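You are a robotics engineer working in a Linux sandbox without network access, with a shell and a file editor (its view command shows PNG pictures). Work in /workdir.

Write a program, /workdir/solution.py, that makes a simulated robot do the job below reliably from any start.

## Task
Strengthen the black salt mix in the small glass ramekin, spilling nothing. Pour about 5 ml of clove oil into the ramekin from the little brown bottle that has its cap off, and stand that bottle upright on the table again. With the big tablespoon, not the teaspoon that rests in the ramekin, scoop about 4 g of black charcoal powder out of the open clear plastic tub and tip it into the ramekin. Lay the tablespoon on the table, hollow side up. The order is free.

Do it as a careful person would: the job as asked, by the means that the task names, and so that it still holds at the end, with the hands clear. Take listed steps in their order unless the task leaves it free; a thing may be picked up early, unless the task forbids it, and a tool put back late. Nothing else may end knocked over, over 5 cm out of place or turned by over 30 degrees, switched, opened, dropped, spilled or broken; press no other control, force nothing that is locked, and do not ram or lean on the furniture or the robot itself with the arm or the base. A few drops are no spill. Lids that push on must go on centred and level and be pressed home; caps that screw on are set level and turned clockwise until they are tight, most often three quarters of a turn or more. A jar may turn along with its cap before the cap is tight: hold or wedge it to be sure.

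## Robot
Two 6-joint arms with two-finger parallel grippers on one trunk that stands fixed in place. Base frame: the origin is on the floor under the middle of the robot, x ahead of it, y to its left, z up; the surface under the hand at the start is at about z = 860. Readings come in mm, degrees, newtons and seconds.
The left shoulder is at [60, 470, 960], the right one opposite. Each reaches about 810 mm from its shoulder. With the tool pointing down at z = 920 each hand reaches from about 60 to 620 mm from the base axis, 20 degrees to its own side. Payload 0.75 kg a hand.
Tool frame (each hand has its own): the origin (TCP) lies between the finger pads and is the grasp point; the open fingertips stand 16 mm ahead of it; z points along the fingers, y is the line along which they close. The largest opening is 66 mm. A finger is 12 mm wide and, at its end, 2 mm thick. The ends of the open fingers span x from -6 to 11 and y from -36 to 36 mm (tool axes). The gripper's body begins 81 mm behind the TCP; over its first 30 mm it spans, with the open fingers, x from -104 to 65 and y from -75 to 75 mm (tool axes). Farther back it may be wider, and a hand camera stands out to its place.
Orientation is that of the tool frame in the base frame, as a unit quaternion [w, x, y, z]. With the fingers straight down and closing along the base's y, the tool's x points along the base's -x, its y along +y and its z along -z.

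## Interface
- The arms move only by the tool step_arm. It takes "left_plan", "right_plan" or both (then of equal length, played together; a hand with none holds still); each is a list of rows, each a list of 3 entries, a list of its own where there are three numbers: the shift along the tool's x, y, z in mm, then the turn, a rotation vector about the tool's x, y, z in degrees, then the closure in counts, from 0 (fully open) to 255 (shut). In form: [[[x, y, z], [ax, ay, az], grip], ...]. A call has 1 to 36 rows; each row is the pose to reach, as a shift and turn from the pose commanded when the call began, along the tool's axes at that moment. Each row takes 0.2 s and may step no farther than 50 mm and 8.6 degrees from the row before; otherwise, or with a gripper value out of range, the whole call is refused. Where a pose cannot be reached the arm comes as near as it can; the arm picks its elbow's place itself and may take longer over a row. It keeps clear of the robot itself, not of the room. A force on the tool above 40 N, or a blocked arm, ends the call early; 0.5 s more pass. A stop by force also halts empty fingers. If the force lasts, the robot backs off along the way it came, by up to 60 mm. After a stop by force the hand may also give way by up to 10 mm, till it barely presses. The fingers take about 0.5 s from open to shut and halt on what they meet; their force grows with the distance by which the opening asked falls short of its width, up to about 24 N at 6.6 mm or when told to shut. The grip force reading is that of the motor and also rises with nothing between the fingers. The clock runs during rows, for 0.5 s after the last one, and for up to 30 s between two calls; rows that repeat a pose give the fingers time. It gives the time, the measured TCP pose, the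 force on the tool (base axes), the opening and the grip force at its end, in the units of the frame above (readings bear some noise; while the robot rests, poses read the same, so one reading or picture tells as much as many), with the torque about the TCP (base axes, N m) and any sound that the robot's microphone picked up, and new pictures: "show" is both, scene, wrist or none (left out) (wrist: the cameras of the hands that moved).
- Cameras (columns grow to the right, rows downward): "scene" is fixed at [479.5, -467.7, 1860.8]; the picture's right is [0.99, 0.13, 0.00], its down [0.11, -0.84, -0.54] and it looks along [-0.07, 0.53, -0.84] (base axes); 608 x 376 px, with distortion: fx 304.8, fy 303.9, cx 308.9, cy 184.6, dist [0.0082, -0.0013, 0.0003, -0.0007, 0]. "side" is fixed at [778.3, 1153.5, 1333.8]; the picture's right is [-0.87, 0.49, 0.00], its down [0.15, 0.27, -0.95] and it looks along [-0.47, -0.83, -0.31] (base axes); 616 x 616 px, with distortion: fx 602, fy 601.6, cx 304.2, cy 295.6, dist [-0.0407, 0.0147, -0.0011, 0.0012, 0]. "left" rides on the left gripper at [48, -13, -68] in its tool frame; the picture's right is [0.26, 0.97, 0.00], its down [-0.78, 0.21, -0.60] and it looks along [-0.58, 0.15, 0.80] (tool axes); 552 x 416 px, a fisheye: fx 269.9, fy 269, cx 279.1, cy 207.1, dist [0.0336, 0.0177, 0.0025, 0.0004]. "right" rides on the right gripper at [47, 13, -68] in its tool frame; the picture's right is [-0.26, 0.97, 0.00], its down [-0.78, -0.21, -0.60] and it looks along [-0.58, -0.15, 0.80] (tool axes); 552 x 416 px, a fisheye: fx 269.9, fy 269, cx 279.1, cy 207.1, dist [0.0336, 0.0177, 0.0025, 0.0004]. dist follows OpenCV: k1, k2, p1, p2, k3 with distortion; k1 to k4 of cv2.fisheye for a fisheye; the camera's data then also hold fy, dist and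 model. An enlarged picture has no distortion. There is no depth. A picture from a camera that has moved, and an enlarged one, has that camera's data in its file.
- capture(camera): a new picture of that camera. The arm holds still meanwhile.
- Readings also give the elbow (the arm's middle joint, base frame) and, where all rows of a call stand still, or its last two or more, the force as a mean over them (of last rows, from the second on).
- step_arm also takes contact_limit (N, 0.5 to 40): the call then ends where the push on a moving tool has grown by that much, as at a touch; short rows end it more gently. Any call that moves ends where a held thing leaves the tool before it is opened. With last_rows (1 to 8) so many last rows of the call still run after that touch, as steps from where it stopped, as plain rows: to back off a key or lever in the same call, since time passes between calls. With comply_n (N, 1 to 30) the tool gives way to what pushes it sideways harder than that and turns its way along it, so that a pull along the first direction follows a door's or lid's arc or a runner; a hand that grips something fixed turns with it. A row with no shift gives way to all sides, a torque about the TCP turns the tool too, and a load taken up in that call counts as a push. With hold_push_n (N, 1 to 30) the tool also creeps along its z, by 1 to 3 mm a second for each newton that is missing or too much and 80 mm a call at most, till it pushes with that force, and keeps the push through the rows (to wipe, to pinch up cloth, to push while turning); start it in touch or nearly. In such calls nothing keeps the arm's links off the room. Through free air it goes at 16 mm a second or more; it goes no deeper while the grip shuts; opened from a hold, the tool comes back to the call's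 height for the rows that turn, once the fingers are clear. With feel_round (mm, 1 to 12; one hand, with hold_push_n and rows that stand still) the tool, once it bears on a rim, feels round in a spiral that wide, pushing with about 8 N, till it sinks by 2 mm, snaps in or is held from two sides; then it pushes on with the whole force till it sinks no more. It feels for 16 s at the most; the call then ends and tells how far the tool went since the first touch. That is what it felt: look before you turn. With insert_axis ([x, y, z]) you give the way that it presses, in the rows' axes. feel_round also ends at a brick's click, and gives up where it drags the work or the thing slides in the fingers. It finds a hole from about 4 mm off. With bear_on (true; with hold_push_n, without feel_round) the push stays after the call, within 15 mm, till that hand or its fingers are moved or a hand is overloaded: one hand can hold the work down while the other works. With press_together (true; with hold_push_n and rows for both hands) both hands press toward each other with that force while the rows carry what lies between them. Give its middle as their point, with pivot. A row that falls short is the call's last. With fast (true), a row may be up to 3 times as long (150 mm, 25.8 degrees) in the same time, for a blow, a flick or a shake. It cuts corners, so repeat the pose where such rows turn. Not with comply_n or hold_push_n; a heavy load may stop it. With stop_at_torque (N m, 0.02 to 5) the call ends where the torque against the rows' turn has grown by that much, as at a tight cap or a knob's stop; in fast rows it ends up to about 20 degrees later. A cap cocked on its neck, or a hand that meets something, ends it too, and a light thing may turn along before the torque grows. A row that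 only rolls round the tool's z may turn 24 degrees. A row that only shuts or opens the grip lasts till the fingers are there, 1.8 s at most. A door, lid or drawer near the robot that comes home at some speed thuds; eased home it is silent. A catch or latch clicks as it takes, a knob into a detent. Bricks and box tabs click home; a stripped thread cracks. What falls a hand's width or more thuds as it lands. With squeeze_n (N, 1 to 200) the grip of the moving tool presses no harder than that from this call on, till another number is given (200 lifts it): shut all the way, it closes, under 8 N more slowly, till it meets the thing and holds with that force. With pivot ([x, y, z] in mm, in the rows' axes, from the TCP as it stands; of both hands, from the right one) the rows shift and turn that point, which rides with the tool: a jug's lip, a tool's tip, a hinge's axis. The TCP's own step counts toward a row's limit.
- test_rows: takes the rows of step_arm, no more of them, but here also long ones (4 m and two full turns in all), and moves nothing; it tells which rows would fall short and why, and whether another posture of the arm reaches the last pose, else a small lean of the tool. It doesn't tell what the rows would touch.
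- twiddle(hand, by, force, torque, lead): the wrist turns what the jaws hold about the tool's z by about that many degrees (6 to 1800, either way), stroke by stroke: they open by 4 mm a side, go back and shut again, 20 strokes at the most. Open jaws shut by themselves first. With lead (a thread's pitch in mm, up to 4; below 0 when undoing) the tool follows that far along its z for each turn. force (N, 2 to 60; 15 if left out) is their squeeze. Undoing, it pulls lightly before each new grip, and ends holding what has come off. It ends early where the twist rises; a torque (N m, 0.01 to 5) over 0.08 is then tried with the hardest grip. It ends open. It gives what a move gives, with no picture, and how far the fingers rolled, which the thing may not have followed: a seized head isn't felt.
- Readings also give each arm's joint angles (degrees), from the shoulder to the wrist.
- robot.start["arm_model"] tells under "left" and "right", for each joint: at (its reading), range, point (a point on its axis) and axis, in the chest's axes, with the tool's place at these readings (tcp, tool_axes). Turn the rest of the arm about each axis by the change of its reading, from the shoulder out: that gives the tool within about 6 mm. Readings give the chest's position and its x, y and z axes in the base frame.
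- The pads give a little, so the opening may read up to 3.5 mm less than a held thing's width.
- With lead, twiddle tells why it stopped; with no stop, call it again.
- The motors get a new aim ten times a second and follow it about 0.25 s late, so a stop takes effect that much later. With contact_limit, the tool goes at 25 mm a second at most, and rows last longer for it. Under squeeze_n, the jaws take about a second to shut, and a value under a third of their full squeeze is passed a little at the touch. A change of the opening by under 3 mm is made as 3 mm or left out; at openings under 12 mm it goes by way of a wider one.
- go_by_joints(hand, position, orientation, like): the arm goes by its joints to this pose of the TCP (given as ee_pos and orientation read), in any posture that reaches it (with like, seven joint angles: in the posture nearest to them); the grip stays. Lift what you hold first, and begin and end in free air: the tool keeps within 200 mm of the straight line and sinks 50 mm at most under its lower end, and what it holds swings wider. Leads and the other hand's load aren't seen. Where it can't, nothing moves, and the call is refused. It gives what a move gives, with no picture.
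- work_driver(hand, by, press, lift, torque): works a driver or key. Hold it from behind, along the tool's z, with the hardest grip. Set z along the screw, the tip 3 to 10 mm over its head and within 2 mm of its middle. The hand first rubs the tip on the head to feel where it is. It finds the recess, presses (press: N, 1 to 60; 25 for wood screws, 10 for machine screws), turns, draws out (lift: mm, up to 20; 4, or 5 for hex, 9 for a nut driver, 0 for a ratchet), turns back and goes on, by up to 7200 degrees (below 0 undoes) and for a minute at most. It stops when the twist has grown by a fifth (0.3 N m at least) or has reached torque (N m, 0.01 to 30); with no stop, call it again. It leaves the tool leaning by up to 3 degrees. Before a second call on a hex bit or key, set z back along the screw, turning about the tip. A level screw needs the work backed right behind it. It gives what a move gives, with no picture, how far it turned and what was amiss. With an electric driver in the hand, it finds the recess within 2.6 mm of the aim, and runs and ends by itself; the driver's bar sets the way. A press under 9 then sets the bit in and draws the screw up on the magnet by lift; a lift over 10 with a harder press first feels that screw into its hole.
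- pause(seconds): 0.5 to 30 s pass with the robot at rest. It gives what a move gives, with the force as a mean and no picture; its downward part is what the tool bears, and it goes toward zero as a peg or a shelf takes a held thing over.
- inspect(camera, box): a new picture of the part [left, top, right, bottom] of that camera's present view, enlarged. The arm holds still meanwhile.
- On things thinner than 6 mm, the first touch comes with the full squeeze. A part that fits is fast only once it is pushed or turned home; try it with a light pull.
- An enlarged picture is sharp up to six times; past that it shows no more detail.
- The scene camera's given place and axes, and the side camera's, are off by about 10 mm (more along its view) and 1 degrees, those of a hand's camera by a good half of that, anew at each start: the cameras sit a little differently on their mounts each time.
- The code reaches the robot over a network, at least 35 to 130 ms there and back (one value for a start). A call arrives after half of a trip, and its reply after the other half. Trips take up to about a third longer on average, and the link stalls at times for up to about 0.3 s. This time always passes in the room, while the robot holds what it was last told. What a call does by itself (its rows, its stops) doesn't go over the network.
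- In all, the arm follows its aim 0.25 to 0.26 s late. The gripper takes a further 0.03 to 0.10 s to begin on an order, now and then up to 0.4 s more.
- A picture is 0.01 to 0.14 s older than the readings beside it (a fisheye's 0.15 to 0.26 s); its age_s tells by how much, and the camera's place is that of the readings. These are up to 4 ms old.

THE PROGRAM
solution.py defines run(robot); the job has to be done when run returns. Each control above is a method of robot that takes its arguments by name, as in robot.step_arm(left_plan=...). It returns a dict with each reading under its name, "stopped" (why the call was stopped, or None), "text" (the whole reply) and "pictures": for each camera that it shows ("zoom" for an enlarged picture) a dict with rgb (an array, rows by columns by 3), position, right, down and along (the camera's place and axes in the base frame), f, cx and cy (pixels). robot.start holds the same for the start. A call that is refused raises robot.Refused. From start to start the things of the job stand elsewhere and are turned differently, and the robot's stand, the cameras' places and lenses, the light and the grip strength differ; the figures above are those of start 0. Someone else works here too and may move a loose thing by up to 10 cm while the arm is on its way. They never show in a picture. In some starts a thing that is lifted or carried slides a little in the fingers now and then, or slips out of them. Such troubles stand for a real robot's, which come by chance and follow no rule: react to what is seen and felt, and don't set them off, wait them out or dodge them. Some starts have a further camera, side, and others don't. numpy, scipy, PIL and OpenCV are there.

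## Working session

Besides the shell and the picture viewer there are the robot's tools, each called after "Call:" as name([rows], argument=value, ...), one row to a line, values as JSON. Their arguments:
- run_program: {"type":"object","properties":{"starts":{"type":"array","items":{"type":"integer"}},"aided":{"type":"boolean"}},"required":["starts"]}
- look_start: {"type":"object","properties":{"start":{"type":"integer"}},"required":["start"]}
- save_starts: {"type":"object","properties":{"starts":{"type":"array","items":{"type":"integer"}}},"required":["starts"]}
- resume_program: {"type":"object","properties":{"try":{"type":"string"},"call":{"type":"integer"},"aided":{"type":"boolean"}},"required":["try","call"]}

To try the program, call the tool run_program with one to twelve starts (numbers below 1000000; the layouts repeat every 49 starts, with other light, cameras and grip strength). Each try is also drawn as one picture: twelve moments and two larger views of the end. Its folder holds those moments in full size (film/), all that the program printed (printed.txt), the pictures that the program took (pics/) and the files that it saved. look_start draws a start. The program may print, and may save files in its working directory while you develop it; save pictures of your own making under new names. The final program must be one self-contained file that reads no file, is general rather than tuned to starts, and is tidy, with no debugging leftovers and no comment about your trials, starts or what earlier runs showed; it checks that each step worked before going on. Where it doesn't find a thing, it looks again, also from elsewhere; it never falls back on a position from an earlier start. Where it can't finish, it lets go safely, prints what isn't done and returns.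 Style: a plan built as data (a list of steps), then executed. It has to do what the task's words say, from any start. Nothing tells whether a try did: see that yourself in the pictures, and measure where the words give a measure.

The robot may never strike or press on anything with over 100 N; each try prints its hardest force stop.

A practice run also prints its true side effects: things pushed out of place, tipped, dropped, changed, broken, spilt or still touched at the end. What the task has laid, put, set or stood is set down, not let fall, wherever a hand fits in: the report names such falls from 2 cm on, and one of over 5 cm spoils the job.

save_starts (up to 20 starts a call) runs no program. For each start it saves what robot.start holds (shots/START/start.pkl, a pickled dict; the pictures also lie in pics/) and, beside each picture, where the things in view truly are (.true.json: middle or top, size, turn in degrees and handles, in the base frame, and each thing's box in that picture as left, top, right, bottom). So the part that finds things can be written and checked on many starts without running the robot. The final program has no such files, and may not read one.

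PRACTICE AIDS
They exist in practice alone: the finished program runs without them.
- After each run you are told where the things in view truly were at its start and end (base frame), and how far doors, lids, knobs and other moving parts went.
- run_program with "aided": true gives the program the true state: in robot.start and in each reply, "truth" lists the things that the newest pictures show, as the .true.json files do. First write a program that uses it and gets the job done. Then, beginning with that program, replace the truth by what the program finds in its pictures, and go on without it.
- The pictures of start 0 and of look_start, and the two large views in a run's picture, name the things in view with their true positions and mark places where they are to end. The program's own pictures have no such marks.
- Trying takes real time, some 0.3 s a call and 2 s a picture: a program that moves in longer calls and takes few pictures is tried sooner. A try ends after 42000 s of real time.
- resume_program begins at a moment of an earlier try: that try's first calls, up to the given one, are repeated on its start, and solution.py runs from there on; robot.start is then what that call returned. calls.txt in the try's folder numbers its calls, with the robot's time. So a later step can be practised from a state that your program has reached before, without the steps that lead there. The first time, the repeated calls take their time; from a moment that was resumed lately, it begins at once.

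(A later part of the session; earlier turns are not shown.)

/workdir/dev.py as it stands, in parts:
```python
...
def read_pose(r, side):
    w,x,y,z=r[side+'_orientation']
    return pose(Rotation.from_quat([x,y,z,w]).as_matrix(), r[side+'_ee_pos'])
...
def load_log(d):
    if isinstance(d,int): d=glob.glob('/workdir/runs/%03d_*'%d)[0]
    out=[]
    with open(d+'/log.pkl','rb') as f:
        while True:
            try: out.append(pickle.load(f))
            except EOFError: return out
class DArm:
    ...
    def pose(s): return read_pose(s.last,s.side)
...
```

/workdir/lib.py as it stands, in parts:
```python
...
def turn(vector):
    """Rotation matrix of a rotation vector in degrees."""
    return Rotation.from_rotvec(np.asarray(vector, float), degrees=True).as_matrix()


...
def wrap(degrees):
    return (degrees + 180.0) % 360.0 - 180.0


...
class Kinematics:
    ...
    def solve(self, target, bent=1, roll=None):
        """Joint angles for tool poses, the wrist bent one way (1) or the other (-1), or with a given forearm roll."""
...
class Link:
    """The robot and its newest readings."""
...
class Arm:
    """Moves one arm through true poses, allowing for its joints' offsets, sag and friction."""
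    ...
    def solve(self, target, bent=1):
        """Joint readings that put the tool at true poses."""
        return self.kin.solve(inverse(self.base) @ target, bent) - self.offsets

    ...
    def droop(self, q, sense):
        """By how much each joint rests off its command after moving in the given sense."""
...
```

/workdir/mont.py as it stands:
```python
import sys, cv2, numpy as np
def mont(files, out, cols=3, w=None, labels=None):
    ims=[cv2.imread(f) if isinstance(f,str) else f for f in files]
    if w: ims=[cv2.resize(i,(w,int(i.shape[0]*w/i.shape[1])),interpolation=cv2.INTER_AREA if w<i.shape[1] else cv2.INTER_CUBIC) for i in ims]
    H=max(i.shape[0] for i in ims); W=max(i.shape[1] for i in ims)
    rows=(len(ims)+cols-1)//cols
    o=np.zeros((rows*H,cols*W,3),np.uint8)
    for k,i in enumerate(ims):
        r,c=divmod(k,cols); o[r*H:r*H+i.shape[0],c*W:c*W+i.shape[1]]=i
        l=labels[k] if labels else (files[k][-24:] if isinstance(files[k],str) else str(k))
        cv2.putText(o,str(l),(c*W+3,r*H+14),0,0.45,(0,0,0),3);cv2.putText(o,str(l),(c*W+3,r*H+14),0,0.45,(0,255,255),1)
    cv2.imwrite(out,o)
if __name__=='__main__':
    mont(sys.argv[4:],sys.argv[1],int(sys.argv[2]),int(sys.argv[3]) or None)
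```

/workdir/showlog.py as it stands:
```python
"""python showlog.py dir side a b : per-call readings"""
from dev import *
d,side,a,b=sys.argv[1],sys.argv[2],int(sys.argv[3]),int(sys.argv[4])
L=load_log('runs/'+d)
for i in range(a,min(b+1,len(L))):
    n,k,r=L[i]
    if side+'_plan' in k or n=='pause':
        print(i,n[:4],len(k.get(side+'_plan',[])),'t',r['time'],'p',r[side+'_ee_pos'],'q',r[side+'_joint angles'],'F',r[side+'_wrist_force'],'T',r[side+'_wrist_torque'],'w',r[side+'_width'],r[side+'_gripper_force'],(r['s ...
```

```bash
cd /workdir; export OMP_NUM_THREADS=1; grep -v '^   fit\|^   cand\|^   ease\|^   open\|^= missing \[\]' runs/023_start13/out.txt | cut -c1-200 | head -120
```

```text
STEP look the table over call 0 t 0.0
> survey [] call 0
= fit (np.float64(0.286412734916346), [v, v, v, v, v, v, v, v, v, v, v, v, v, v, v, v, v]) call 59
STEP find the things call 59 t 86.8
> search [['tub', 'ramekin', 'bottle', 'spoon']] call 59
STEP take the open bottle call 69 t 86.8
= manoeuvre (267, 40) call 70
STEP pour the clove oil call 89 t 118.0
= manoeuvre (20, 1, -28, 9) call 89
STEP stand the bottle on the table call 118 t 161.6
= manoeuvre array([[ -0.05,   1.  ,   0.  , 614.49],       [ -1.  ,  -0.05,   0.  , 191.99],       [  0.  ,   0.  ,   1.  , 860.  ],       [  0.  ,   0.  ,   0.  ,   1.  ]]) call 123
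STEP take the tablespoon call 140 t 187.5
= manoeuvre (114, 0) call 143
   grip slant 114.5 u -55 in tool [ 5.2  0.  15.6] w 10.4
STEP lay the tablespoon more handily call 159 t 215.5
= manoeuvre (array([[  -0.5 ,   -0.87,    0.  ,  520.  ],       [   0.87,   -0.5 ,    0.  , -160.  ],       [   0.  ,    0.  ,    1.  ,  860.  ],       [   0.  ,    0.  ,    0.  ,    1.  ]]), 42) call
STEP take the tablespoon call 174 t 233.7
= manoeuvre (54, 42) call 177
   grip slant 53.9 u -54 in tool [11.8 -0.  14.4] w 9.4
Could not take the tablespoon: the right arm stopped: stopped in row 2 (right hand): the held thing left the tool; the commanded pose is now the measured one
STEP get clear call 194 t 263.5
STEP find the things call 201 t 271.1
> search [['spoon']] call 201
STEP take the tablespoon call 207 t 271.1
= manoeuvre (54, 42) call 208
   grip slant 53.5 u -49 in tool [ 9.4  0.  10.9] w 9.1
Could not take the tablespoon: the right arm stopped: stopped in row 21 (right hand): the held thing left the tool; the commanded pose is now the measured one
STEP get clear call 223 t 293.8
STEP find the things call 232 t 303.1
> search [['spoon']] call 232
STEP take the tablespoon call 238 t 303.1
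= manoeuvre (54, 42) call 239
   grip slant 53.0 u -51 in tool [ 9.7 -0.  10.3] w 9.0
Could not take the tablespoon: the right arm stopped: stopped in row 21 (right hand): the held thing left the tool; the commanded pose is now the measured one
STEP get clear call 254 t 326.7
STEP find the things call 263 t 336.1
> search [['spoon']] call 263
STEP take the tablespoon call 269 t 336.1
= manoeuvre (54, 42) call 270
   grip slant 53.6 u -53 in tool [ 9.7 -0.  10.5] w 10.2
Could not take the tablespoon: the right arm stopped: stopped in row 22 (right hand): the held thing left the tool; the commanded pose is now the measured one
STEP get clear call 287 t 359.6
STEP find the things call 296 t 368.8
> search [['spoon']] call 296
STEP take the tablespoon call 302 t 368.8
= manoeuvre (54, 42) call 303
   grip slant 53.2 u -51 in tool [ 9.6 -0.  10.3] w 10.1
Could not take the tablespoon: the right arm stopped: stopped in row 21 (right hand): the held thing left the tool; the commanded pose is now the measured one
STEP get clear call 320 t 392.1
STEP find the things call 329 t 401.2
> search [['spoon']] call 329
STEP take the tablespoon call 335 t 401.2
= manoeuvre (78, 42) call 336
   grip slant 77.3 u -48 in tool [ 8.9  0.  11.1] w 9.3
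Could not take the tablespoon: the right arm stopped: stopped in row 21 (right hand): the held thing left the tool; the commanded pose is now the measured one
STEP get clear call 351 t 424.2
STEP find the things call 360 t 433.8
> search [['spoon']] call 360
STEP take the tablespoon call 366 t 433.8
= manoeuvre (54, 42) call 367
   grip slant 53.6 u -50 in tool [ 9.8 -0.  11. ] w 10.2
   grip slant 0.0 u -51 in tool [8.6 0.  9.7] w 10.2
   grip slant 2.3 u -47 in tool [10.4  0.3 10.1] w 10.2
STEP get a better hold of the tablespoon call 390 t 462.1
= manoeuvre (84, 9) call 390
   grip slant 2.3 u -47 in tool [10.4  0.3 10.1] w 10.2
   grip slant -9.4 u -50 in tool [-2.5 -0.   9.4] w 9.6
   grip slant -9.4 u -50 in tool [-2.5 -0.   9.4] w 9.6
STEP scoop the charcoal call 421 t 490.0
= manoeuvre (84, 27) call 421
   grip slant -9.4 u -50 in tool [-2.5 -0.   9.4] w 9.6
   grip slant -9.4 u -50 in tool [-2.5 -0.   9.4] w 9.6
   weigh 1 6.04 sl
STEP put back too large a spoonful call 439 t 505.5
= manoeuvre (90, 25, 125, 8) call 439
   grip slant -9.4 u -50 in tool [-2.5 -0.   9.4] w 9.6
   weigh 2 0.0 sl
STEP scoop the charcoal call 462 t 526.6
= manoeuvre (84, 27) call 462
   grip slant -9.4 u -50 in tool [-2.5 -0.   9.4] w 9.6
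   grip slant -9.4 u -50 in tool [-2.5 -0.   9.4] w 9.6
   weigh 3 4.02 sl
STEP tip the charcoal into the ramekin call 480 t 541.3
= manoeuvre (30, 25, 125, 8) call 482
Could not tip the charcoal into the ramekin: row 1 steps farther than a row can; nothing moved
STEP get clear call 483 t 549.7
STEP tip the charcoal into the ramekin call 488 t 552.2
= manoeuvre (40, 25, 125, 8) call 488
Could not tip the charcoal into the ramekin: row 1 steps farther than a row can; nothing moved
STEP get clear call 489 t 555.6
STEP tip the charcoal into the ramekin call 494 t 558.0
= manoeuvre (30, 25, 125, 8) call 494
Could not tip the charcoal into the ramekin: row 1 steps farther than a row can; nothing moved
STEP get clear call 495 t 562.4
STEP tip the charcoal into the ramekin call 500 t 564.7
= manoeuvre (40, 25, 125, 8) call 500
Could not tip the charcoal into the ramekin: row 1 steps farther than a row can; nothing moved
STEP get clear call 501 t 568.1
STEP lay the tablespoon on the table call 506 t 570.5
   grip slant -10.5 u -48 in tool [-3.4  0.3  9.9] w 9.6
= manoeuvre (array([[  -0.17,   -0.98,    0.  ,  480.  ],       [   0.98,   -0.17,    0.  , -160.  ],       [   0.  ,    0.  ,    1.  ,  860.  ],       [   0.  ,    0.  ,    0.  ,    1.  ]]), 54) call
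Could not lay the tablespoon on the table: row 1 steps farther than a row can; nothing moved
STEP get clear call 509 t 573.8
STEP lay the tablespoon on the table call 514 t 576.1
   grip slant -10.5 u -48 in tool [-3.4  0.3  9.9] w 9.8
= manoeuvre (array([[  -0.17,   -0.98,    0.  ,  520.  ],       [   0.98,   -0.17,    0.  , -200.  ],       [   0.  ,    0.  ,    1.  ,  860.  ],       [   0.  ,    0.  ,    0.  ,    1.  ]]), 54) call
Could not lay the tablespoon on the table: row 1 steps farther than a row can; nothing moved
STEP get clear call 517 t 578.5
STEP lay the tablespoon on the table call 522 t 580.8
   grip slant -10.5 u -48 in tool [-3.4  0.3  9.9] w 9.8
= manoeuvre (array([[  -0.17,   -0.98,    0.  ,  520.  ],       [   0.98,   -0.17,    0.  , -200.  ],       [   0.  ,    0.  ,    1.  ,  860.  ],       [   0.  ,    0.  ,    0.  ,    1.  ]]), 54) call
Could not lay the tablespoon on the table: row 1 steps farther than a row can; nothing moved
STEP get clear call 525 t 583.1
STEP lay the tablespoon on the table call 530 t 585.5
   grip slant -10.5 u -45 in tool [-1.5  0.2  9.3] w 9.8
= manoeuvre (array([[  -0.17,   -0.98,    0.  ,  520.  ],       [   0.98,   -0.17,    0.  , -200.  ],       [   0.  ,    0.  ,    1.  ,  860.  ],       [   0.  ,    0.  ,    0.  ,    1.  ]]), 54) call
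Could not lay the tablespoon on the table: row 1 steps farther than a row can; nothing moved
STEP get clear call 533 t 587.8
STEP lay the tablespoon on the table call 538 t 590.2
   grip slant -10.5 u -45 in tool [-1.5  0.2  9.3] w 9.8
```

```bash
cd /workdir; export OMP_NUM_THREADS=1; python showlog.py 023_start13 right 474 500; python - <<'E'
from dev import *
L=load_log('runs/023_start13'); print(L[483][2]['text'][:900]); 
for row in L[483][1]['right_plan']: print(np.round(row[0],1),np.round(row[1],1))
print(L[0][2]['arm_model']['right']['range'])
E
```

```text
474 step 10 t 540.6 p [507.6, -119.9, 1023.8] q [20.5, 25.7, 0.0, 88.9, 84.8, 59.7, -109.8] F [0.2, 1.2, -9.1] T [-0.08, -0.07, -0.43] w 9.6 32.7  
475 step 1 t 541.3 p [507.6, -120.0, 1023.9] q [20.4, 25.7, 0.0, 88.7, 84.5, 59.7, -109.1] F [-10.4, -2.9, -4.1] T [-0.05, -0.08, -0.3] w 9.6 33.3  
483 step 23 t 549.7 p [423.9, -8.5, 1071.0] q [50.9, 11.5, 0.0, 98.6, 93.8, 2.4, -93.9] F [-5.3, -9.5, 1.9] T [0.11, 0.11, 0.36] w 9.6 33.1  
484 step 3 t 551.1 p [423.9, -8.2, 1071.3] q [51.0, 11.6, 0.0, 98.5, 93.0, 2.3, -93.4] F [-4.4, -7.6, 2.6] T [0.06, 0.13, 0.34] w 9.6 33.3  
489 step 12 t 555.6 p [445.4, -18.5, 1068.2] q [43.0, 14.3, 0.0, 95.5, 87.7, 19.8, -93.3] F [9.0, 5.9, 1.5] T [-0.03, 0.08, 0.45] w 9.6 32.9  
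490 step 3 t 556.8 p [445.2, -18.6, 1067.9] q [43.0, 14.2, 0.0, 95.6, 87.7, 19.7, -93.3] F [8.0, 5.4, 1.5] T [0.0, 0.12, 0.4] w 9.6 32.8  
495 step 16 t 562.4 p [425.6, -4.2, 1076.5] q [51.3, 12.0, 0.0, 96.6, 46.4, 2.4, -46.3] F [6.2, 2.0, 1.9] T [-0.24, 0.26, 0.28] w 9.6 32.9  
496 step 3 t 563.6 p [425.5, -4.2, 1076.1] q [51.3, 12.0, 0.0, 96.7, 46.4, 2.4, -46.3] F [5.2, 1.2, 1.5] T [-0.22, 0.25, 0.31] w 9.6 33.0  
time: 549.7
left_ee_pos: [269.1, 463.2, 1137.7]
left_orientation: [-0.005, -0.003, 1.0, -0.026]
left_wrist_force: [2.2, -0.6, 5.4]
left_wrist_torque: [-0.12, 0.33, -0.04]
left_width: 45.6
left_gripper_force: 0.1
left_joint angles: [-1.0, -26.0, 0.0, 100.2, 3.1, 106.3, 0.2]
left_elbow: [-18.0, 469.1, 1256.0]
right_ee_pos: [423.9, -8.5, 1071.0]
right_orientation: [0.511, -0.363, 0.734, 0.263]
right_wrist_force: [-5.3, -9.5, 1.9]
right_wrist_torque: [0.11, 0.11, 0.36]
right_width: 9.6
right_gripper_force: 33.1
right_joint angles: [50.9, 11.5, 0.0, 98.6, 93.8, 2.4, -93.9]
right_elbow: [134.8, -377.9, 1242.1]
right hand out of reach, approached as far as the arm can: row 13 (row 13: the arm can't take that pose from this posture; short by 5.0 mm and 1.0 degrees)
right joints allow a turn about the tool's z of: [280.0, -120.0]
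chest position: [0.0, 0.0, 960.2]
chest axes: [[1.0, 0.0, 0.0], [0.
[-26.6  -0.3  -8.2] [ 0.2 -0.6 -1. ]
[-38.7  -0.3 -11.7] [ 0.2 -0.6 -0.9]
[-50.8  -0.2 -15.2] [ 0.2 -0.6 -0.9]
[-62.9  -0.2 -18.7] [ 0.2 -0.7 -0.9]
[-60.5  12.2  -5.4] [ 4.  -0.5  0.7]
[-63.5  22.9   5.3] [ 7.6 -0.5  1.9]
[-66.7  33.7  16. ] [11.3 -0.5  3.1]
[-69.9  44.5  26.6] [14.9 -0.4  4.3]
[-73.1  55.4  37.3] [18.5 -0.4  5.5]
[-76.3  66.3  48. ] [22.1 -0.3  6.7]
[-79.4  77.6  58.8] [25.5 -0.2  8. ]
[-71.4  84.9  79.3] [27.8  2.3  9.9]
[-75.   96.4  90.5] [29.6  4.1 11.5]
[-79.4 106.2 100.5] [34.8  5.5 13.3]
[-76.5 119.1 111.4] [40.1  1.4 12.8]
[-87.9 128.8 122.4] [43.9  0.8 13.8]
[-91.2 140.1 133.2] [47.5  1.  14.9]
[-94.5 151.4 144. ] [51.2  1.2 16. ]
[-74.3 154.4 149.3] [50.6  1.8 15.8]
[-61.  155.3 153.2] [50.5  1.8 15.8]
[-47.9 154.7 155.3] [51.1  1.7 15.7]
[-34.8 155.6 159.1] [51.1  1.6 15.7]
[-34.8 155.6 159.1] [51.1  1.6 15.7]
[[-175.0, 175.0], [-104.0, 70.0], [0.0, 0.0], [2.0, 178.0], [-175.0, 175.0], [-105.0, 126.0], [-175.0, 175.0]]
```

```bash
cd /workdir; export OMP_NUM_THREADS=1; grep '^   ease\|^Could\|open right 0 {.squeeze_n.: 200' runs/023_start13/out.txt | cut -c1-110 | sed -n 5,50p; python - <<'E'
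from dev import *
L=load_log('runs/023_start13'); print(L[483][2]['text'][880:]); print([k for k in L[483][2]]); print(L[223][2]['text'][:200]);print(L[223][2]['text'][-600:])
E
```

```text
   ease right [-1.  -0.9 -0.6] F [-16.1 -11.5  -5.9]
   ease right [-0.8 -0.9  1.8] F [10.6 11.3  2.2]
   open right 0 {'squeeze_n': 200} 10.4 32.9 [ 557.3 -187.   875.8]
   ease right [-0.3  0.4 -0.2] F [-10.1  -6.   -2.3]
   ease right [ 1.4 -0.2 -3.1] F [-20.6  -5.9  -4.2]
   ease right [ 1.7 -2.   6.3] F [-19.5  -5.2  -2.7]
   open right 0 {'squeeze_n': 200} 9.4 33.2 [ 544.2 -197.1  882.7]
Could not take the tablespoon: the right arm stopped: stopped in row 2 (right hand): the held thing left the t
   ease right [-2.9  1.2 -7.9] F [4.3 0.8 0.3]
   ease right [-1.7  1.3  4.4] F [-6.2 -2.1 -1.5]
   open right 0 {'squeeze_n': 200} 9.1 32.5 [ 549.7 -204.4  879.4]
Could not take the tablespoon: the right arm stopped: stopped in row 21 (right hand): the held thing left the 
   ease right [ -2.6   0.2 -12. ] F [ 4.9  1.5 -0.1]
   ease right [-1.  -0.3  3.5] F [27.   6.2  6. ]
   open right 0 {'squeeze_n': 200} 9.0 32.9 [ 547.8 -208.   878.6]
Could not take the tablespoon: the right arm stopped: stopped in row 21 (right hand): the held thing left the 
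   ease right [ 0.3 -1.5 -2.7] F [ 1.2  1.2 -2.6]
   ease right [ 1.1 -1.2  3.3] F [ 1.  -0.2  3.3]
   open right 0 {'squeeze_n': 200} 10.2 32.7 [ 558.2 -241.6  878.4]
Could not take the tablespoon: the right arm stopped: stopped in row 22 (right hand): the held thing left the 
   ease right [ 0.6 -2.6 -5. ] F [-20.4  -3.8  -2.9]
   ease right [-1.  -0.2  3.4] F [9.6 1.3 2.8]
   open right 0 {'squeeze_n': 200} 10.1 32.8 [ 563.7 -242.5  878.6]
Could not take the tablespoon: the right arm stopped: stopped in row 21 (right hand): the held thing left the 
   ease right [-2.9  1.7 -7.7] F [ 5.9  2.6 -0.8]
   ease right [-2.4 -0.6  2.8] F [-11.4  -4.2  -2. ]
   open right 0 {'squeeze_n': 200} 9.3 32.7 [ 557.9 -227.2  877.9]
Could not take the tablespoon: the right arm stopped: stopped in row 21 (right hand): the held thing left the 
   ease right [-0.1 -1.1 -5.1] F [-17.9  -4.3  -3.3]
   ease right [-1.3  0.9  3.8] F [-18.2  -4.8  -3.3]
   open right 0 {'squeeze_n': 200} 10.2 33.4 [ 564.  -230.7  879.3]
   open right 0 {'squeeze_n': 200} 10.2 33.6 [ 558.5 -209.7  966.2]
   ease right [1.1 1.3 3.7] F [-18.9  -9.9  -5.2]
   ease right [ 2.  -1.4 -3.6] F [-8.1 -4.5 -0.5]
   ease right [-0.  -0.1 -3.9] F [-4.2 -2.5 -2.4]
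   open right 0 {'squeeze_n': 200} 9.6 32.9 [514.5 -73.2 972.6]
   ease right [-0.  -0.4 -1.8] F [-3.  -0.3 -1.5]
Could not tip the charcoal into the ramekin: row 1 steps farther than a row can; nothing moved
   open right 0 {'squeeze_n': 200} 9.6 33.3 [ 424.5   -6.3 1070. ]
Could not tip the charcoal into the ramekin: row 1 steps farther than a row can; nothing moved
   open right 0 {'squeeze_n': 200} 9.6 32.8 [ 445.6  -16.9 1067. ]
Could not tip the charcoal into the ramekin: row 1 steps farther than a row can; nothing moved
   open right 0 {'squeeze_n': 200} 9.6 33.0 [ 426.2   -3.  1073.4]
Could not tip the charcoal into the ramekin: row 1 steps farther than a row can; nothing moved
   open right 0 {'squeeze_n': 200} 9.6 32.3 [ 445.   -17.3 1070. ]
Could not lay the tablespoon on the table: row 1 steps farther than a row can; nothing moved
[1.0, 0.0, 0.0], [0.0, 1.0, 0.0], [0.0, 0.0, 1.0]]
['stopped', 'text', 'time', 'left_ee_pos', 'left_orientation', 'left_wrist_force', 'left_wrist_torque', 'left_width', 'left_gripper_force', 'left_joint angles', 'left_elbow', 'right_ee_pos', 'right_orientation', 'right_wrist_force', 'right_wrist_torque', 'right_width', 'right_gripper_force', 'right_joint angles', 'right_elbow', 'right hand out of reach, approached as far as the arm can', "right joints allow a turn about the tool's z of", 'chest position', 'chest axes', 'pictures']
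time: 293.8
left_ee_pos: [271.1, 466.1, 1142.7]
left_orientation: [0.001, -0.002, 1.0, -0.025]
left_wrist_force: [0.0, 0.7, 0.2]
left_wrist_torque: [0.01, 0.0, 0.0]
left_width: 45.6
left_gripper_force
bow: [-17.1, 468.0, 1256.1]
right_ee_pos: [545.9, -194.8, 950.0]
right_orientation: [-0.212, 0.789, -0.482, -0.318]
right_wrist_force: [6.9, 1.6, 0.9]
right_wrist_torque: [0.12, 0.14, 0.07]
right_width: 0.0
right_gripper_force: 25.7
right_joint angles: [15.1, 49.0, 0.0, 44.9, 44.3, 94.1, -102.0]
right_elbow: [315.8, -401.1, 1111.9]
right joints allow a turn about the tool's z of: [270.0, -70.0]
chest position: [0.0, 0.0, 960.2]
chest axes: [[1.0, 0.0, 0.0], [0.0, 1.0, 0.0], [0.0, 0.0, 1.0]]
stopped in row 21 (right hand): the held thing left the tool; the commanded pose is now the measured one
```

```bash
cd /workdir; export OMP_NUM_THREADS=1
cat > t_cmd.py <<'E'
from dev import *
L=load_log('runs/023_start13'); 
class R: start=L[0][2]
a=Arm(Link(R),'right'); cmd=a.command
for i,(n,k,r) in enumerate(L):
    if 'right_plan' in k:
        row=k['right_plan'][-1]; cmd=cmd@pose(turn(row[1]),row[0]); q=np.array(r['right_joint angles']); short='out of reach' in r['text']
        if r['stopped'] or short: cmd=read_pose(r,'right'); print(i,'STOP',r['stopped'],short); continue
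        if len(k['right_plan'])>3 and (150<i<262 or i>470):
            qc=min((a.kin.solve(cmd,b) for b in(1,-1)),key=lambda x:abs(wrap(x[4]-q[4]))); print(i,len(k['right_plan']),wrap(q-qc),'sag',a.droop(q,np.zeros(7))[[1,3]])
E
python t_cmd.py
```

```text
151 8 [-0.22  0.43  0.    0.27  0.01  0.17  0.05] sag [1.67 0.32]
154 8 [-0.04  0.16  0.    0.23 -0.54  0.38  0.12] sag [1.68 0.32]
158 9 [ 0.13  0.31  0.    1.7   0.03 -0.58  0.2 ] sag [1.66 0.32]
160 9 [-0.14  0.85  0.    0.44 -0.12  0.15 -0.32] sag [1.69 0.31]
165 12 [-0.14  0.3   0.    0.09  0.09  0.25 -0.17] sag [1.7  0.31]
168 4 [-0.15  1.7   0.    0.79  0.13 -0.2  -0.1 ] sag [1.7  0.31]
171 8 [ 0.02 -0.06  0.    1.97  0.34 -0.81  0.29] sag [1.69 0.31]
175 18 [ 0.72  1.68  0.   -0.43 -0.45  0.04 -0.02] sag [0.52 0.31]
178 18 [ 0.01  0.59  0.    0.5  -0.81  0.23  0.55] sag [1.7  0.31]
184 8 [-0.13  0.62  0.    0.02 -0.51 -0.07 -0.02] sag [1.7  0.31]
187 8 [-0.27 -0.24  0.    0.48 -0.52 -0.1  -0.07] sag [1.7 0.3]
192 25 [-0.11  3.25  0.    0.62 -1.02 -0.23 -0.07] sag [1.7  0.31]
194 STOP stopped in row 2 (right hand): the held thing left the tool; the commanded pose is now the measured one False
197 19 [-0.61 -0.26  0.    0.47  1.04 -0.5  -1.09] sag [0.52 0.31]
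209 18 [-0.47 -1.73  0.    1.67 -0.03  0.14 -0.01] sag [1.7  0.31]
215 8 [-0.24 -0.87  0.   -0.31  0.27  0.37  0.08] sag [1.7  0.31]
218 7 [-0.13 -1.66  0.   -0.47  0.15  0.86  0.7 ] sag [1.7 0.3]
223 STOP stopped in row 21 (right hand): the held thing left the tool; the commanded pose is now the measured one False
228 18 [-0.28 -0.04  0.   -0.22  0.9  -0.38 -0.42] sag [0.53 0.31]
240 18 [ 0.03 -2.44  0.    2.87 -0.26 -0.62  0.09] sag [1.7  0.31]
246 7 [ 0.11 -0.66  0.    0.14  0.01  0.15  0.22] sag [1.71 0.3 ]
249 7 [-0.52 -1.23  0.   -0.81  0.5   0.98  0.08] sag [1.71 0.3 ]
254 STOP stopped in row 21 (right hand): the held thing left the tool; the commanded pose is now the measured one False
259 19 [-0.61 -0.08  0.   -0.04  0.98 -0.27 -0.77] sag [0.53 0.31]
287 STOP stopped in row 22 (right hand): the held thing left the tool; the commanded pose is now the measured one False
320 STOP stopped in row 21 (right hand): the held thing left the tool; the commanded pose is now the measured one False
351 STOP stopped in row 21 (right hand): the held thing left the tool; the commanded pose is now the measured one False
473 36 [ 0.07  1.26  0.   -0.75 -0.98 -0.05  0.68] sag [1.48 0.31]
474 10 [ 0.14  0.97  0.    1.29 -0.14 -0.39 -0.39] sag [1.44 0.32]
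483 STOP None True
489 12 [ 0.08  0.9   0.   -1.02 -0.79  0.03  0.58] sag [1.35 0.37]
495 16 [  0.4    0.44   0.    -1.99 -49.46  -0.11  49.55] sag [1.32 0.37]
501 12 [ 0.08  0.5   0.   -1.02 -1.59  0.03  1.18] sag [1.34 0.37]
509 STOP None True
517 STOP None True
525 STOP None True
533 STOP None True
541 STOP None True
548 STOP None True
```

```bash
cd /workdir; export OMP_NUM_THREADS=1; grep -n -v '^   ease\|^= missing \[\]' runs/023_start3/out.txt | cut -c1-170 | awk '/take the tablespoon/{p=1} p' | head -60; python mont.py v/a.jpg 2 700 runs/023_start3/film/11*.png runs/023_start25/film/11*.png
```

```text
54:STEP take the tablespoon call 140 t 182.9
55:   open right 32 {} 31.9 0.1 [ 268.8 -468.7 1141.2]
56:= manoeuvre (54, 42) call 143
57:   fit 28 call 146 tub s 0.69 at [ 401.7 -198.6  860. ] d [-0. -0.  0.] [0. 0. 0.]
58:   fit 29 call 147 ramekin s 0.71 at [333.6  50.3 860. ] d [0. 0. 0.] [0. 0. 0.]
59:   fit 30 call 148 bottle s 0.71 at [424.1 264.1 860. ] d [-0.2 -0.   0. ] [0. 0. 0.]
60:   fit 31 call 150 spoon sr 0.55 at [ 245.  -353.3  860. ] d [4.5 0.9 0. ] [ 0.   0.  -0.4]
63:   fit 32 call 154 spoon sr 0.54 at [ 245.6 -353.9  860. ] d [-0.7 -0.5 -0. ] [ 0.   0.  -0.3]
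65:   open right 0 {'squeeze_n': 200} 10.3 21.8 [ 256.8 -402.5  876.6]
66:   open right 0 {} 10.3 21.5 [ 256.9 -402.4  876.7]
67:   grip slant 54.0 u -52 in tool [9.  0.  8.7] w 10.3
68:   open right 0 {'squeeze_n': 1.5} 11.1 2.2 [ 257.  -402.9  876.7]
69:   open right 0 {'squeeze_n': 200} 10.3 21.6 [ 252.2 -380.2  968.9]
70:   grip slant -0.0 u -51 in tool [8.6 0.  9.7] w 10.3
71:Could not take the tablespoon: the right arm stopped: stopped in row 9 (right hand): the held thing left the tool; the commanded pose is now the measured one
72:STEP get clear call 163 t 216.9
73:   open right 30 {'squeeze_n': 200} 30.0 0.0 [ 251.3 -380.7 1068.5]
74:   open left 46.4 {'squeeze_n': 200} 46.4 0.1 [ 271.5  466.6 1141.7]
75:   fit 33 call 168 tub s 0.69 at [ 401.7 -198.6  860. ] d [-0. -0.  0.] [0. 0. 0.]
76:   fit 34 call 169 ramekin s 0.71 at [333.6  50.4 860. ] d [0. 0. 0.] [0. 0. 0.]
77:   fit 35 call 170 bottle s 0.71 at [424.1 264.1 860. ] d [ 0. -0.  0.] [0. 0. 0.]
79:STEP find the things call 170 t 224.2
80:> search [['spoon']] call 170
81:   cand spoon [(709, -318, 0.31), (682, -345, 0.22), (712, -285, 0.21), (529, -555, 0.2), (526, -474, 0.2), (310, -615, 0.17)]
82:   fit 36 call 176 spoon s 0.19 at [ 711.2 -318.   860. ] d [ 0.9 -2.   0. ] [ 0.   0.  -4.2]
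83:   fit 37 call 177 spoon s 0.12 at [ 683.8 -346.2  860. ] d [0.3 2.1 0. ] [0.  0.  2.5]
84:   fit 38 call 178 spoon s 0.15 at [ 710.2 -297.4  860. ] d [-12.4  -1.2   0. ] [ 0.   0.  -0.5]
85:   fit 39 call 180 spoon sr 0.18 at [ 531.3 -555.2  860. ] d [0.1 2.3 0. ] [ 0.   0.  -2.7]
86:   fit 40 call 181 spoon s 0.13 at [ 527.1 -474.1  860. ] d [-0.2 -1.1  0. ] [ 0.   0.  -3.6]
87:   fit 41 call 183 spoon sr 0.19 at [ 446.1 -190.6  932.3] d [-0.5  1.4  0.6] [-5.6 -3.8  1. ]
88:   fit 42 call 183 spoon sr 0.17 at [ 446.4 -196.8  932.7] d [-0.5  1.4  1.1] [-8.2 -4.7  1.7]
89:   fit 43 call 183 spoon sr 0.20 at [ 446.2 -191.   931.8] d [-0.1 -2.8  0.3] [-5.9 -4.8  5.9]
90:   cand spoon [(793, -336, 0.3), (667, -405, 0.19), (577, 588, 0.18), (547, 657, 0.16), (514, 450, 0.16), (709, -324, 0.14)]
91:   fit 44 call 193 spoon r 0.11 at [ 780.5 -331.5  860. ] d [-12.5   4.5   0. ] [ 0.   0.  -0.8]
92:   fit 45 call 194 spoon s 0.17 at [ 667.2 -405.9  860. ] d [-0.7 -0.5  0. ] [0.  0.  0.9]
93:   fit 46 call 195 spoon l 0.29 at [574.4 579.6 860. ] d [-8.8 -0.7  0. ] [0.  0.  0.1]
94:   fit 47 call 196 spoon l 0.35 at [552.5 646.2 860. ] d [ 6.9 -9.9 -0. ] [ 0.   0.  -4.2]
95:   fit 48 call 197 spoon l 0.28 at [513.6 456.3 860. ] d [-5.5 -3.1  0. ] [ 0.   0.  -4.8]
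96:   fit 49 call 199 spoon sr 0.18 at [ 400.1 -240.4  928.6] d [4.6 4.5 0.7] [-8.9 -0.6  5.7]
97:   fit 50 call 199 spoon sr 0.16 at [ 446.5 -205.4  929.7] d [ 1.3 -1.1 -1.3] [ 6.3 -1.3  0.7]
98:   fit 51 call 199 spoon sr 0.16 at [ 446.6 -204.5  930. ] d [ 1.1 -0.4 -1.1] [ 7.2 -1.2 -0.2]
99:   cand spoon [(793, -336, 0.3), (238, 648, 0.2), (829, 657, 0.16), (787, -375, 0.16), (745, -351, 0.15), (214, 648, 0.15)]
100:   fit 52 call 208 spoon r 0.29 at [ 806.5 -317.3  860. ] d [13.5 18.7  0. ] [ 0.   0.  -2.6]
101:   fit 53 call 209 spoon l 0.12 at [237.  648.2 860. ] d [-0.6  0.8  0. ] [ 0.   0.  -0.1]
102:   fit 54 call 210 spoon l 0.10 at [827. 650. 860.] d [ 0.6 -7.3  0. ] [0.  0.  1.5]
103:   fit 55 call 211 spoon r 0.10 at [ 794.7 -367.8  860. ] d [-9.8 -4.2 -0. ] [ 0.   0.  -0.9]
104:   fit 56 call 212 spoon r 0.19 at [ 740.4 -348.2  860. ] d [-3.3 -4.3  0. ] [0.  0.  3.2]
105:   fit 57 call 213 spoon s 0.22 at [ 403.9 -154.1  931.2] d [ 0.7 -0.9  0.3] [ 9.5 -2.1 -3.9]
106:   fit 58 call 213 spoon s 0.21 at [ 402.4 -154.3  932.2] d [ 0.2 -0.9  1.1] [11.8 -1.2 -3.8]
107:   fit 59 call 213 spoon s 0.23 at [ 400.5 -153.4  931.7] d [-0.1 -1.2  0.1] [12.5 -2.6 -1.4]
108:   cand spoon [(793, -336, 0.3), (835, -588, 0.22), (652, 660, 0.21), (238, 648, 0.2), (883, -543, 0.18), (235, 129, 0.17)]
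109:   fit 60 call 222 spoon r 0.29 at [ 806.5 -317.3  860. ] d [13.5 18.7  0. ] [ 0.   0.  -2.6]
110:   fit 61 call 223 spoon r 0.15 at [ 843.5 -583.2  860. ] d [ 9.5 -2.4  0. ] [ 0.   0.  -3.7]
111:   fit 62 call 224 spoon l 0.14 at [644.8 661.1 860. ] d [ 7.1 -1.6  0. ] [0.  0.  0.6]
112:   fit 63 call 224 spoon l 0.15 at [239.7 650.3 860. ] d [2.8 0.5 0. ] [ 0.   0.  -1.1]
113:   fit 64 call 226 spoon sl 0.12 at [231.2 128.1 860. ] d [2.1 3.3 0. ] [0.  0.  0.5]
114:   fit 65 call 228 spoon sr 0.19 at [ 442.6 -205.4  925.2] d [ 7.3 -0.4 -1.4] [ 3.4 -1.7  2.4]
115:   fit 66 call 228 spoon sr 0.26 at [ 409.2 -152.4  926.1] d [ 3.1  4.2 -4.7] [ 11.  -12.8  -1.5]
116:   fit 67 call 228 spoon sr 0.21 at [ 407.  -153.   936.4] d [-3.7  6.9  3. ] [ 9.5 -1.8 -6.1]
117:   cand spoon [(793, -336, 0.3), (835, -588, 0.21), (238, 651, 0.21), (196, 642, 0.17), (883, -543, 0.17), (220, 9, 0.16)]
```

View /workdir/v/a.jpg

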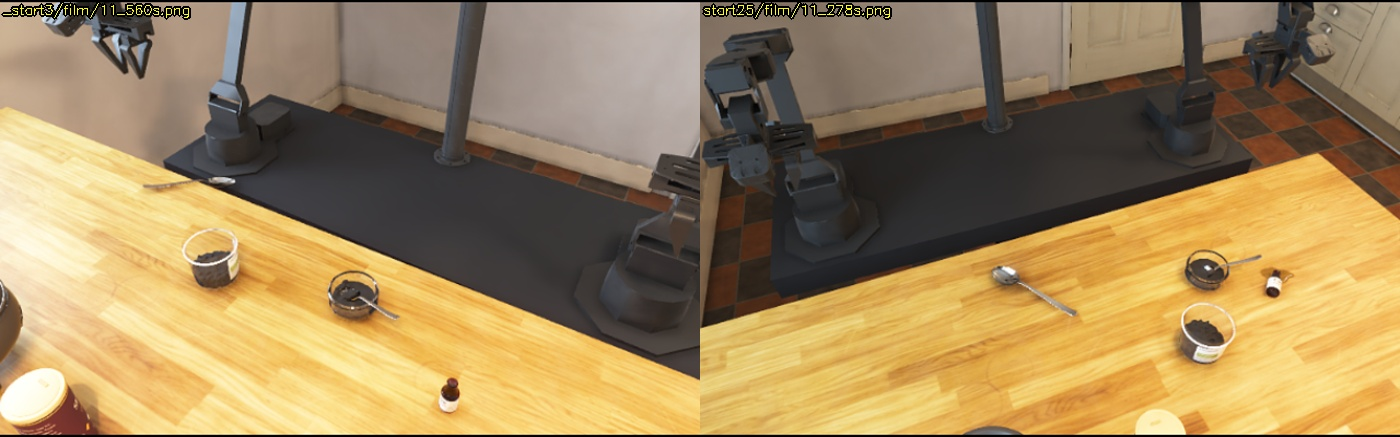

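```bash
cd /workdir; export OMP_NUM_THREADS=1; python showlog.py 023_start3 right 155 165; python showlog.py 023_start25 left 86 100; grep -n 'Could\|STEP take' runs/023_start25/out.txt | cut -c1-150
```

```text
155 step 8 t 201.4 p [260.5, -406.6, 874.2] q [-11.0, -5.7, 0.0, 143.9, 34.8, 61.8, -138.2] F [2.2, -2.1, 14.7] T [-0.01, 0.41, 0.19] w 32.3 1.1  
156 step 1 t 202.2 p [260.3, -406.7, 874.4] q [-11.1, -5.7, 0.0, 143.9, 34.8, 61.9, -138.2] F [0.8, 2.5, -3.0] T [-0.18, -0.26, -0.24] w 32.1 0.0  
157 step 3 t 203.6 p [259.7, -407.3, 874.4] q [-11.1, -5.7, 0.0, 143.9, 34.6, 62.0, -138.0] F [1.5, 1.9, 0.5] T [0.09, -0.04, -0.11] w 10.3 21.8  
158 step 3 t 204.8 p [259.8, -407.3, 874.5] q [-11.1, -5.8, 0.0, 143.9, 34.6, 62.0, -138.0] F [2.4, 0.9, 0.0] T [0.03, -0.02, -0.09] w 10.3 21.5  
159 step 3 t 206.0 p [259.9, -407.8, 874.5] q [-11.3, -5.8, 0.0, 143.9, 34.6, 62.0, -138.0] F [3.9, -1.4, 0.4] T [0.23, 0.17, 0.1] w 11.1 2.2  
160 step 26 t 211.8 p [254.9, -383.5, 965.1] q [-12.6, -15.1, 0.0, 137.1, 39.7, 83.7, -131.1] F [-0.3, -0.9, -10.2] T [-0.34, -0.29, -0.12] w 11.1 2.5  
161 step 1 t 212.8 p [255.1, -383.5, 965.5] q [-12.6, -15.1, 0.0, 137.0, 39.7, 83.8, -131.2] F [0.7, -1.8, -0.4] T [0.24, 0.24, 0.18] w 11.1 2.7  
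162 step 3 t 213.9 p [255.2, -383.5, 965.5] q [-12.6, -15.1, 0.0, 137.0, 39.7, 83.8, -131.2] F [1.6, -1.3, -0.5] T [0.1, 0.19, 0.11] w 10.3 21.6  
163 step 9 t 216.9 p [255.7, -382.4, 1066.0] q [-12.6, -22.9, 0.0, 123.1, 40.7, 100.2, -116.6] F [-1.9, 1.6, -1.9] T [-0.12, -0.16, -0.15] w 0.0 12.8 stopped in row 9 (right hand): the held thing left the tool; 
164 step 3 t 218.2 p [255.8, -382.4, 1066.1] q [-12.6, -22.9, 0.0, 123.1, 40.7, 100.2, -116.6] F [-2.2, 1.8, -0.7] T [-0.16, -0.16, -0.13] w 30.0 0.0  
86 step 3 t 115.7 p [596.7, 329.0, 886.8] q [-1.3, 52.6, 0.0, 53.7, 50.2, 88.0, -111.2] F [-9.5, -0.3, 0.2] T [-0.07, -0.13, 0.18] w 24.1 28.9  
87 step 3 t 116.9 p [596.9, 329.0, 887.0] q [-1.3, 52.5, 0.0, 53.6, 50.2, 88.0, -111.2] F [-9.1, 0.5, 0.4] T [-0.05, -0.1, 0.14] w 24.1 29.0  
88 step 9 t 119.3 p [596.2, 329.5, 988.0] q [-1.3, 47.8, 0.0, 43.0, 50.6, 98.0, -99.2] F [-2.4, -0.6, -9.9] T [0.13, -0.28, 0.28] w 11.9 29.2  
89 step 1 t 120.1 p [596.4, 329.1, 990.6] q [-1.3, 47.8, 0.0, 42.6, 50.8, 98.2, -99.3] F [20.3, 1.8, 3.4] T [-0.13, 0.17, -0.23] w 11.9 28.9  
91 step 3 t 122.7 p [596.2, 329.4, 990.4] q [-1.3, 47.8, 0.0, 42.6, 50.6, 98.2, -99.0] F [-14.1, -0.2, -6.1] T [-0.14, -0.28, 0.25] w 29.7 0.2  
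92 step 17 t 126.7 p [274.7, 466.7, 1138.8] q [-0.5, -25.5, 0.0, 99.6, 1.6, 105.5, -0.8] F [9.8, 0.3, 8.3] T [-0.07, -0.44, -0.03] w 29.7 0.1  
93 step 1 t 127.5 p [274.0, 465.6, 1138.5] q [-0.2, -25.6, 0.0, 99.7, 1.5, 105.5, -0.2] F [-3.4, 0.6, -7.7] T [-0.1, -0.37, -0.03] w 29.7 0.0  
14:STEP take the open bottle call 71 t 87.8
27:Could not take the open bottle: the bottle is not between the fingers
53:Could not find the things: not to be found: bottle
77:Could not find the things: not to be found: bottle
102:Could not find the things: not to be found: bottle
110:STEP take the tablespoon call 270 t 245.0
123:Could not take the tablespoon: the right arm stopped: stopped in row 9 (right hand): the held thing left the tool; the commanded pose is now the m
```

```bash
cd /workdir; export OMP_NUM_THREADS=1; python - <<'E'
from dev import *
for d in sorted(glob.glob('runs/02[0123]_*')):
    try: L=load_log(d)
    except Exception: continue
    out=[]
    for side in('left','right'):
        w0=None; t0=0
        for i,(n,k,r) in enumerate(L):
            if side+'_plan' in k:
                g=k[side+'_plan'][-1][2]; w=r[side+'_width']
                if g==255:
                    if w0 is None or 'squeeze_n' in k: 
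                        if w0 is None: t0=r['time']
                        w0=w
                    elif abs(w-w0)>0.55 and w0>1: out.append('%s c%d +%.0fs z%.0f %.1f>%.1f%s'%(side[0],i,r['time']-t0,r[side+'_ee_pos'][2],w0,w,'!' if r['stopped'] else '')); w0=w
                else: w0=None
    print(d[5:],' | '.join(out))
E
ls runs/023_start25/pics | sed -n 40,60p; sed -n 85,95p runs/023_start25/calls.txt | cut -c1-150
```

```text
020_start0 
020_start26 
020_start5 
020_start8 
021_start0 
021_start10 
021_start12 
021_start15 l c135 +12s z1013 10.2>0.0!
021_start17 
021_start2 
021_start22 r c206 +164s z966 10.1>9.0 | r c223 +181s z1027 9.0>0.0!
021_start25 l c187 +85s z1034 10.6>9.9 | l c215 +124s z969 9.9>0.0!
021_start30 
021_start34 
021_start4 r c166 +64s z1038 10.3>0.0!
021_start6 
022_start0 
022_start10 
022_start12 r c135 +7s z962 10.9>0.0!
022_start15 r c93 +5s z903 11.2>0.0!
022_start17 
022_start2 
022_start22 r c154 +40s z1025 10.1>9.0
022_start25 r c88 +3s z928 10.6>0.0!
022_start30 
022_start34 l c130 +4s z976 23.5>0.0! | r c114 +16s z1091 10.3>0.0!
022_start4 
022_start6 
023_start11 
023_start12 
023_start13 r c223 +7s z950 10.2>0.0! | r c254 +7s z950 9.9>0.0! | r c287 +8s z950 11.4>0.0! | r c320 +7s z950 11.2>0.0! | r c351 +7s z948 10.2>0.0!
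023_start15 r c182 +8s z963 10.9>0.0! | r c216 +8s z956 10.9>0.0! | r c250 +9s z966 11.2>0.0!
023_start16 r c188 +8s z958 11.1>0.0! | r c226 +8s z972 11.3>0.0!
023_start22 
023_start25 l c88 +4s z988 24.1>11.9 | r c285 +4s z974 10.6>0.0!
023_start3 r c163 +13s z1066 10.3>0.0!
023_start30 
023_start34 
023_start4 
023_start6 
057_left.png
060_left.json
060_left.png
064_left.json
064_left.png
068_left.json
068_left.png
072_scene.json
072_scene.png
073_zoom.json
073_zoom.png
074_zoom.json
074_zoom.png
075_right.json
075_right.png
076_left.json
076_left.png
077_zoom.json
077_zoom.png
078_zoom.json
078_zoom.png
85 114.3 s step_arm
86 115.7 s step_arm
87 116.9 s step_arm
88 119.3 s step_arm
89 120.1 s step_arm
90 121.3 s step_arm
91 122.7 s step_arm
92 126.7 s step_arm
93 127.5 s step_arm
94 127.6 s inspect
95 127.7 s inspect
```

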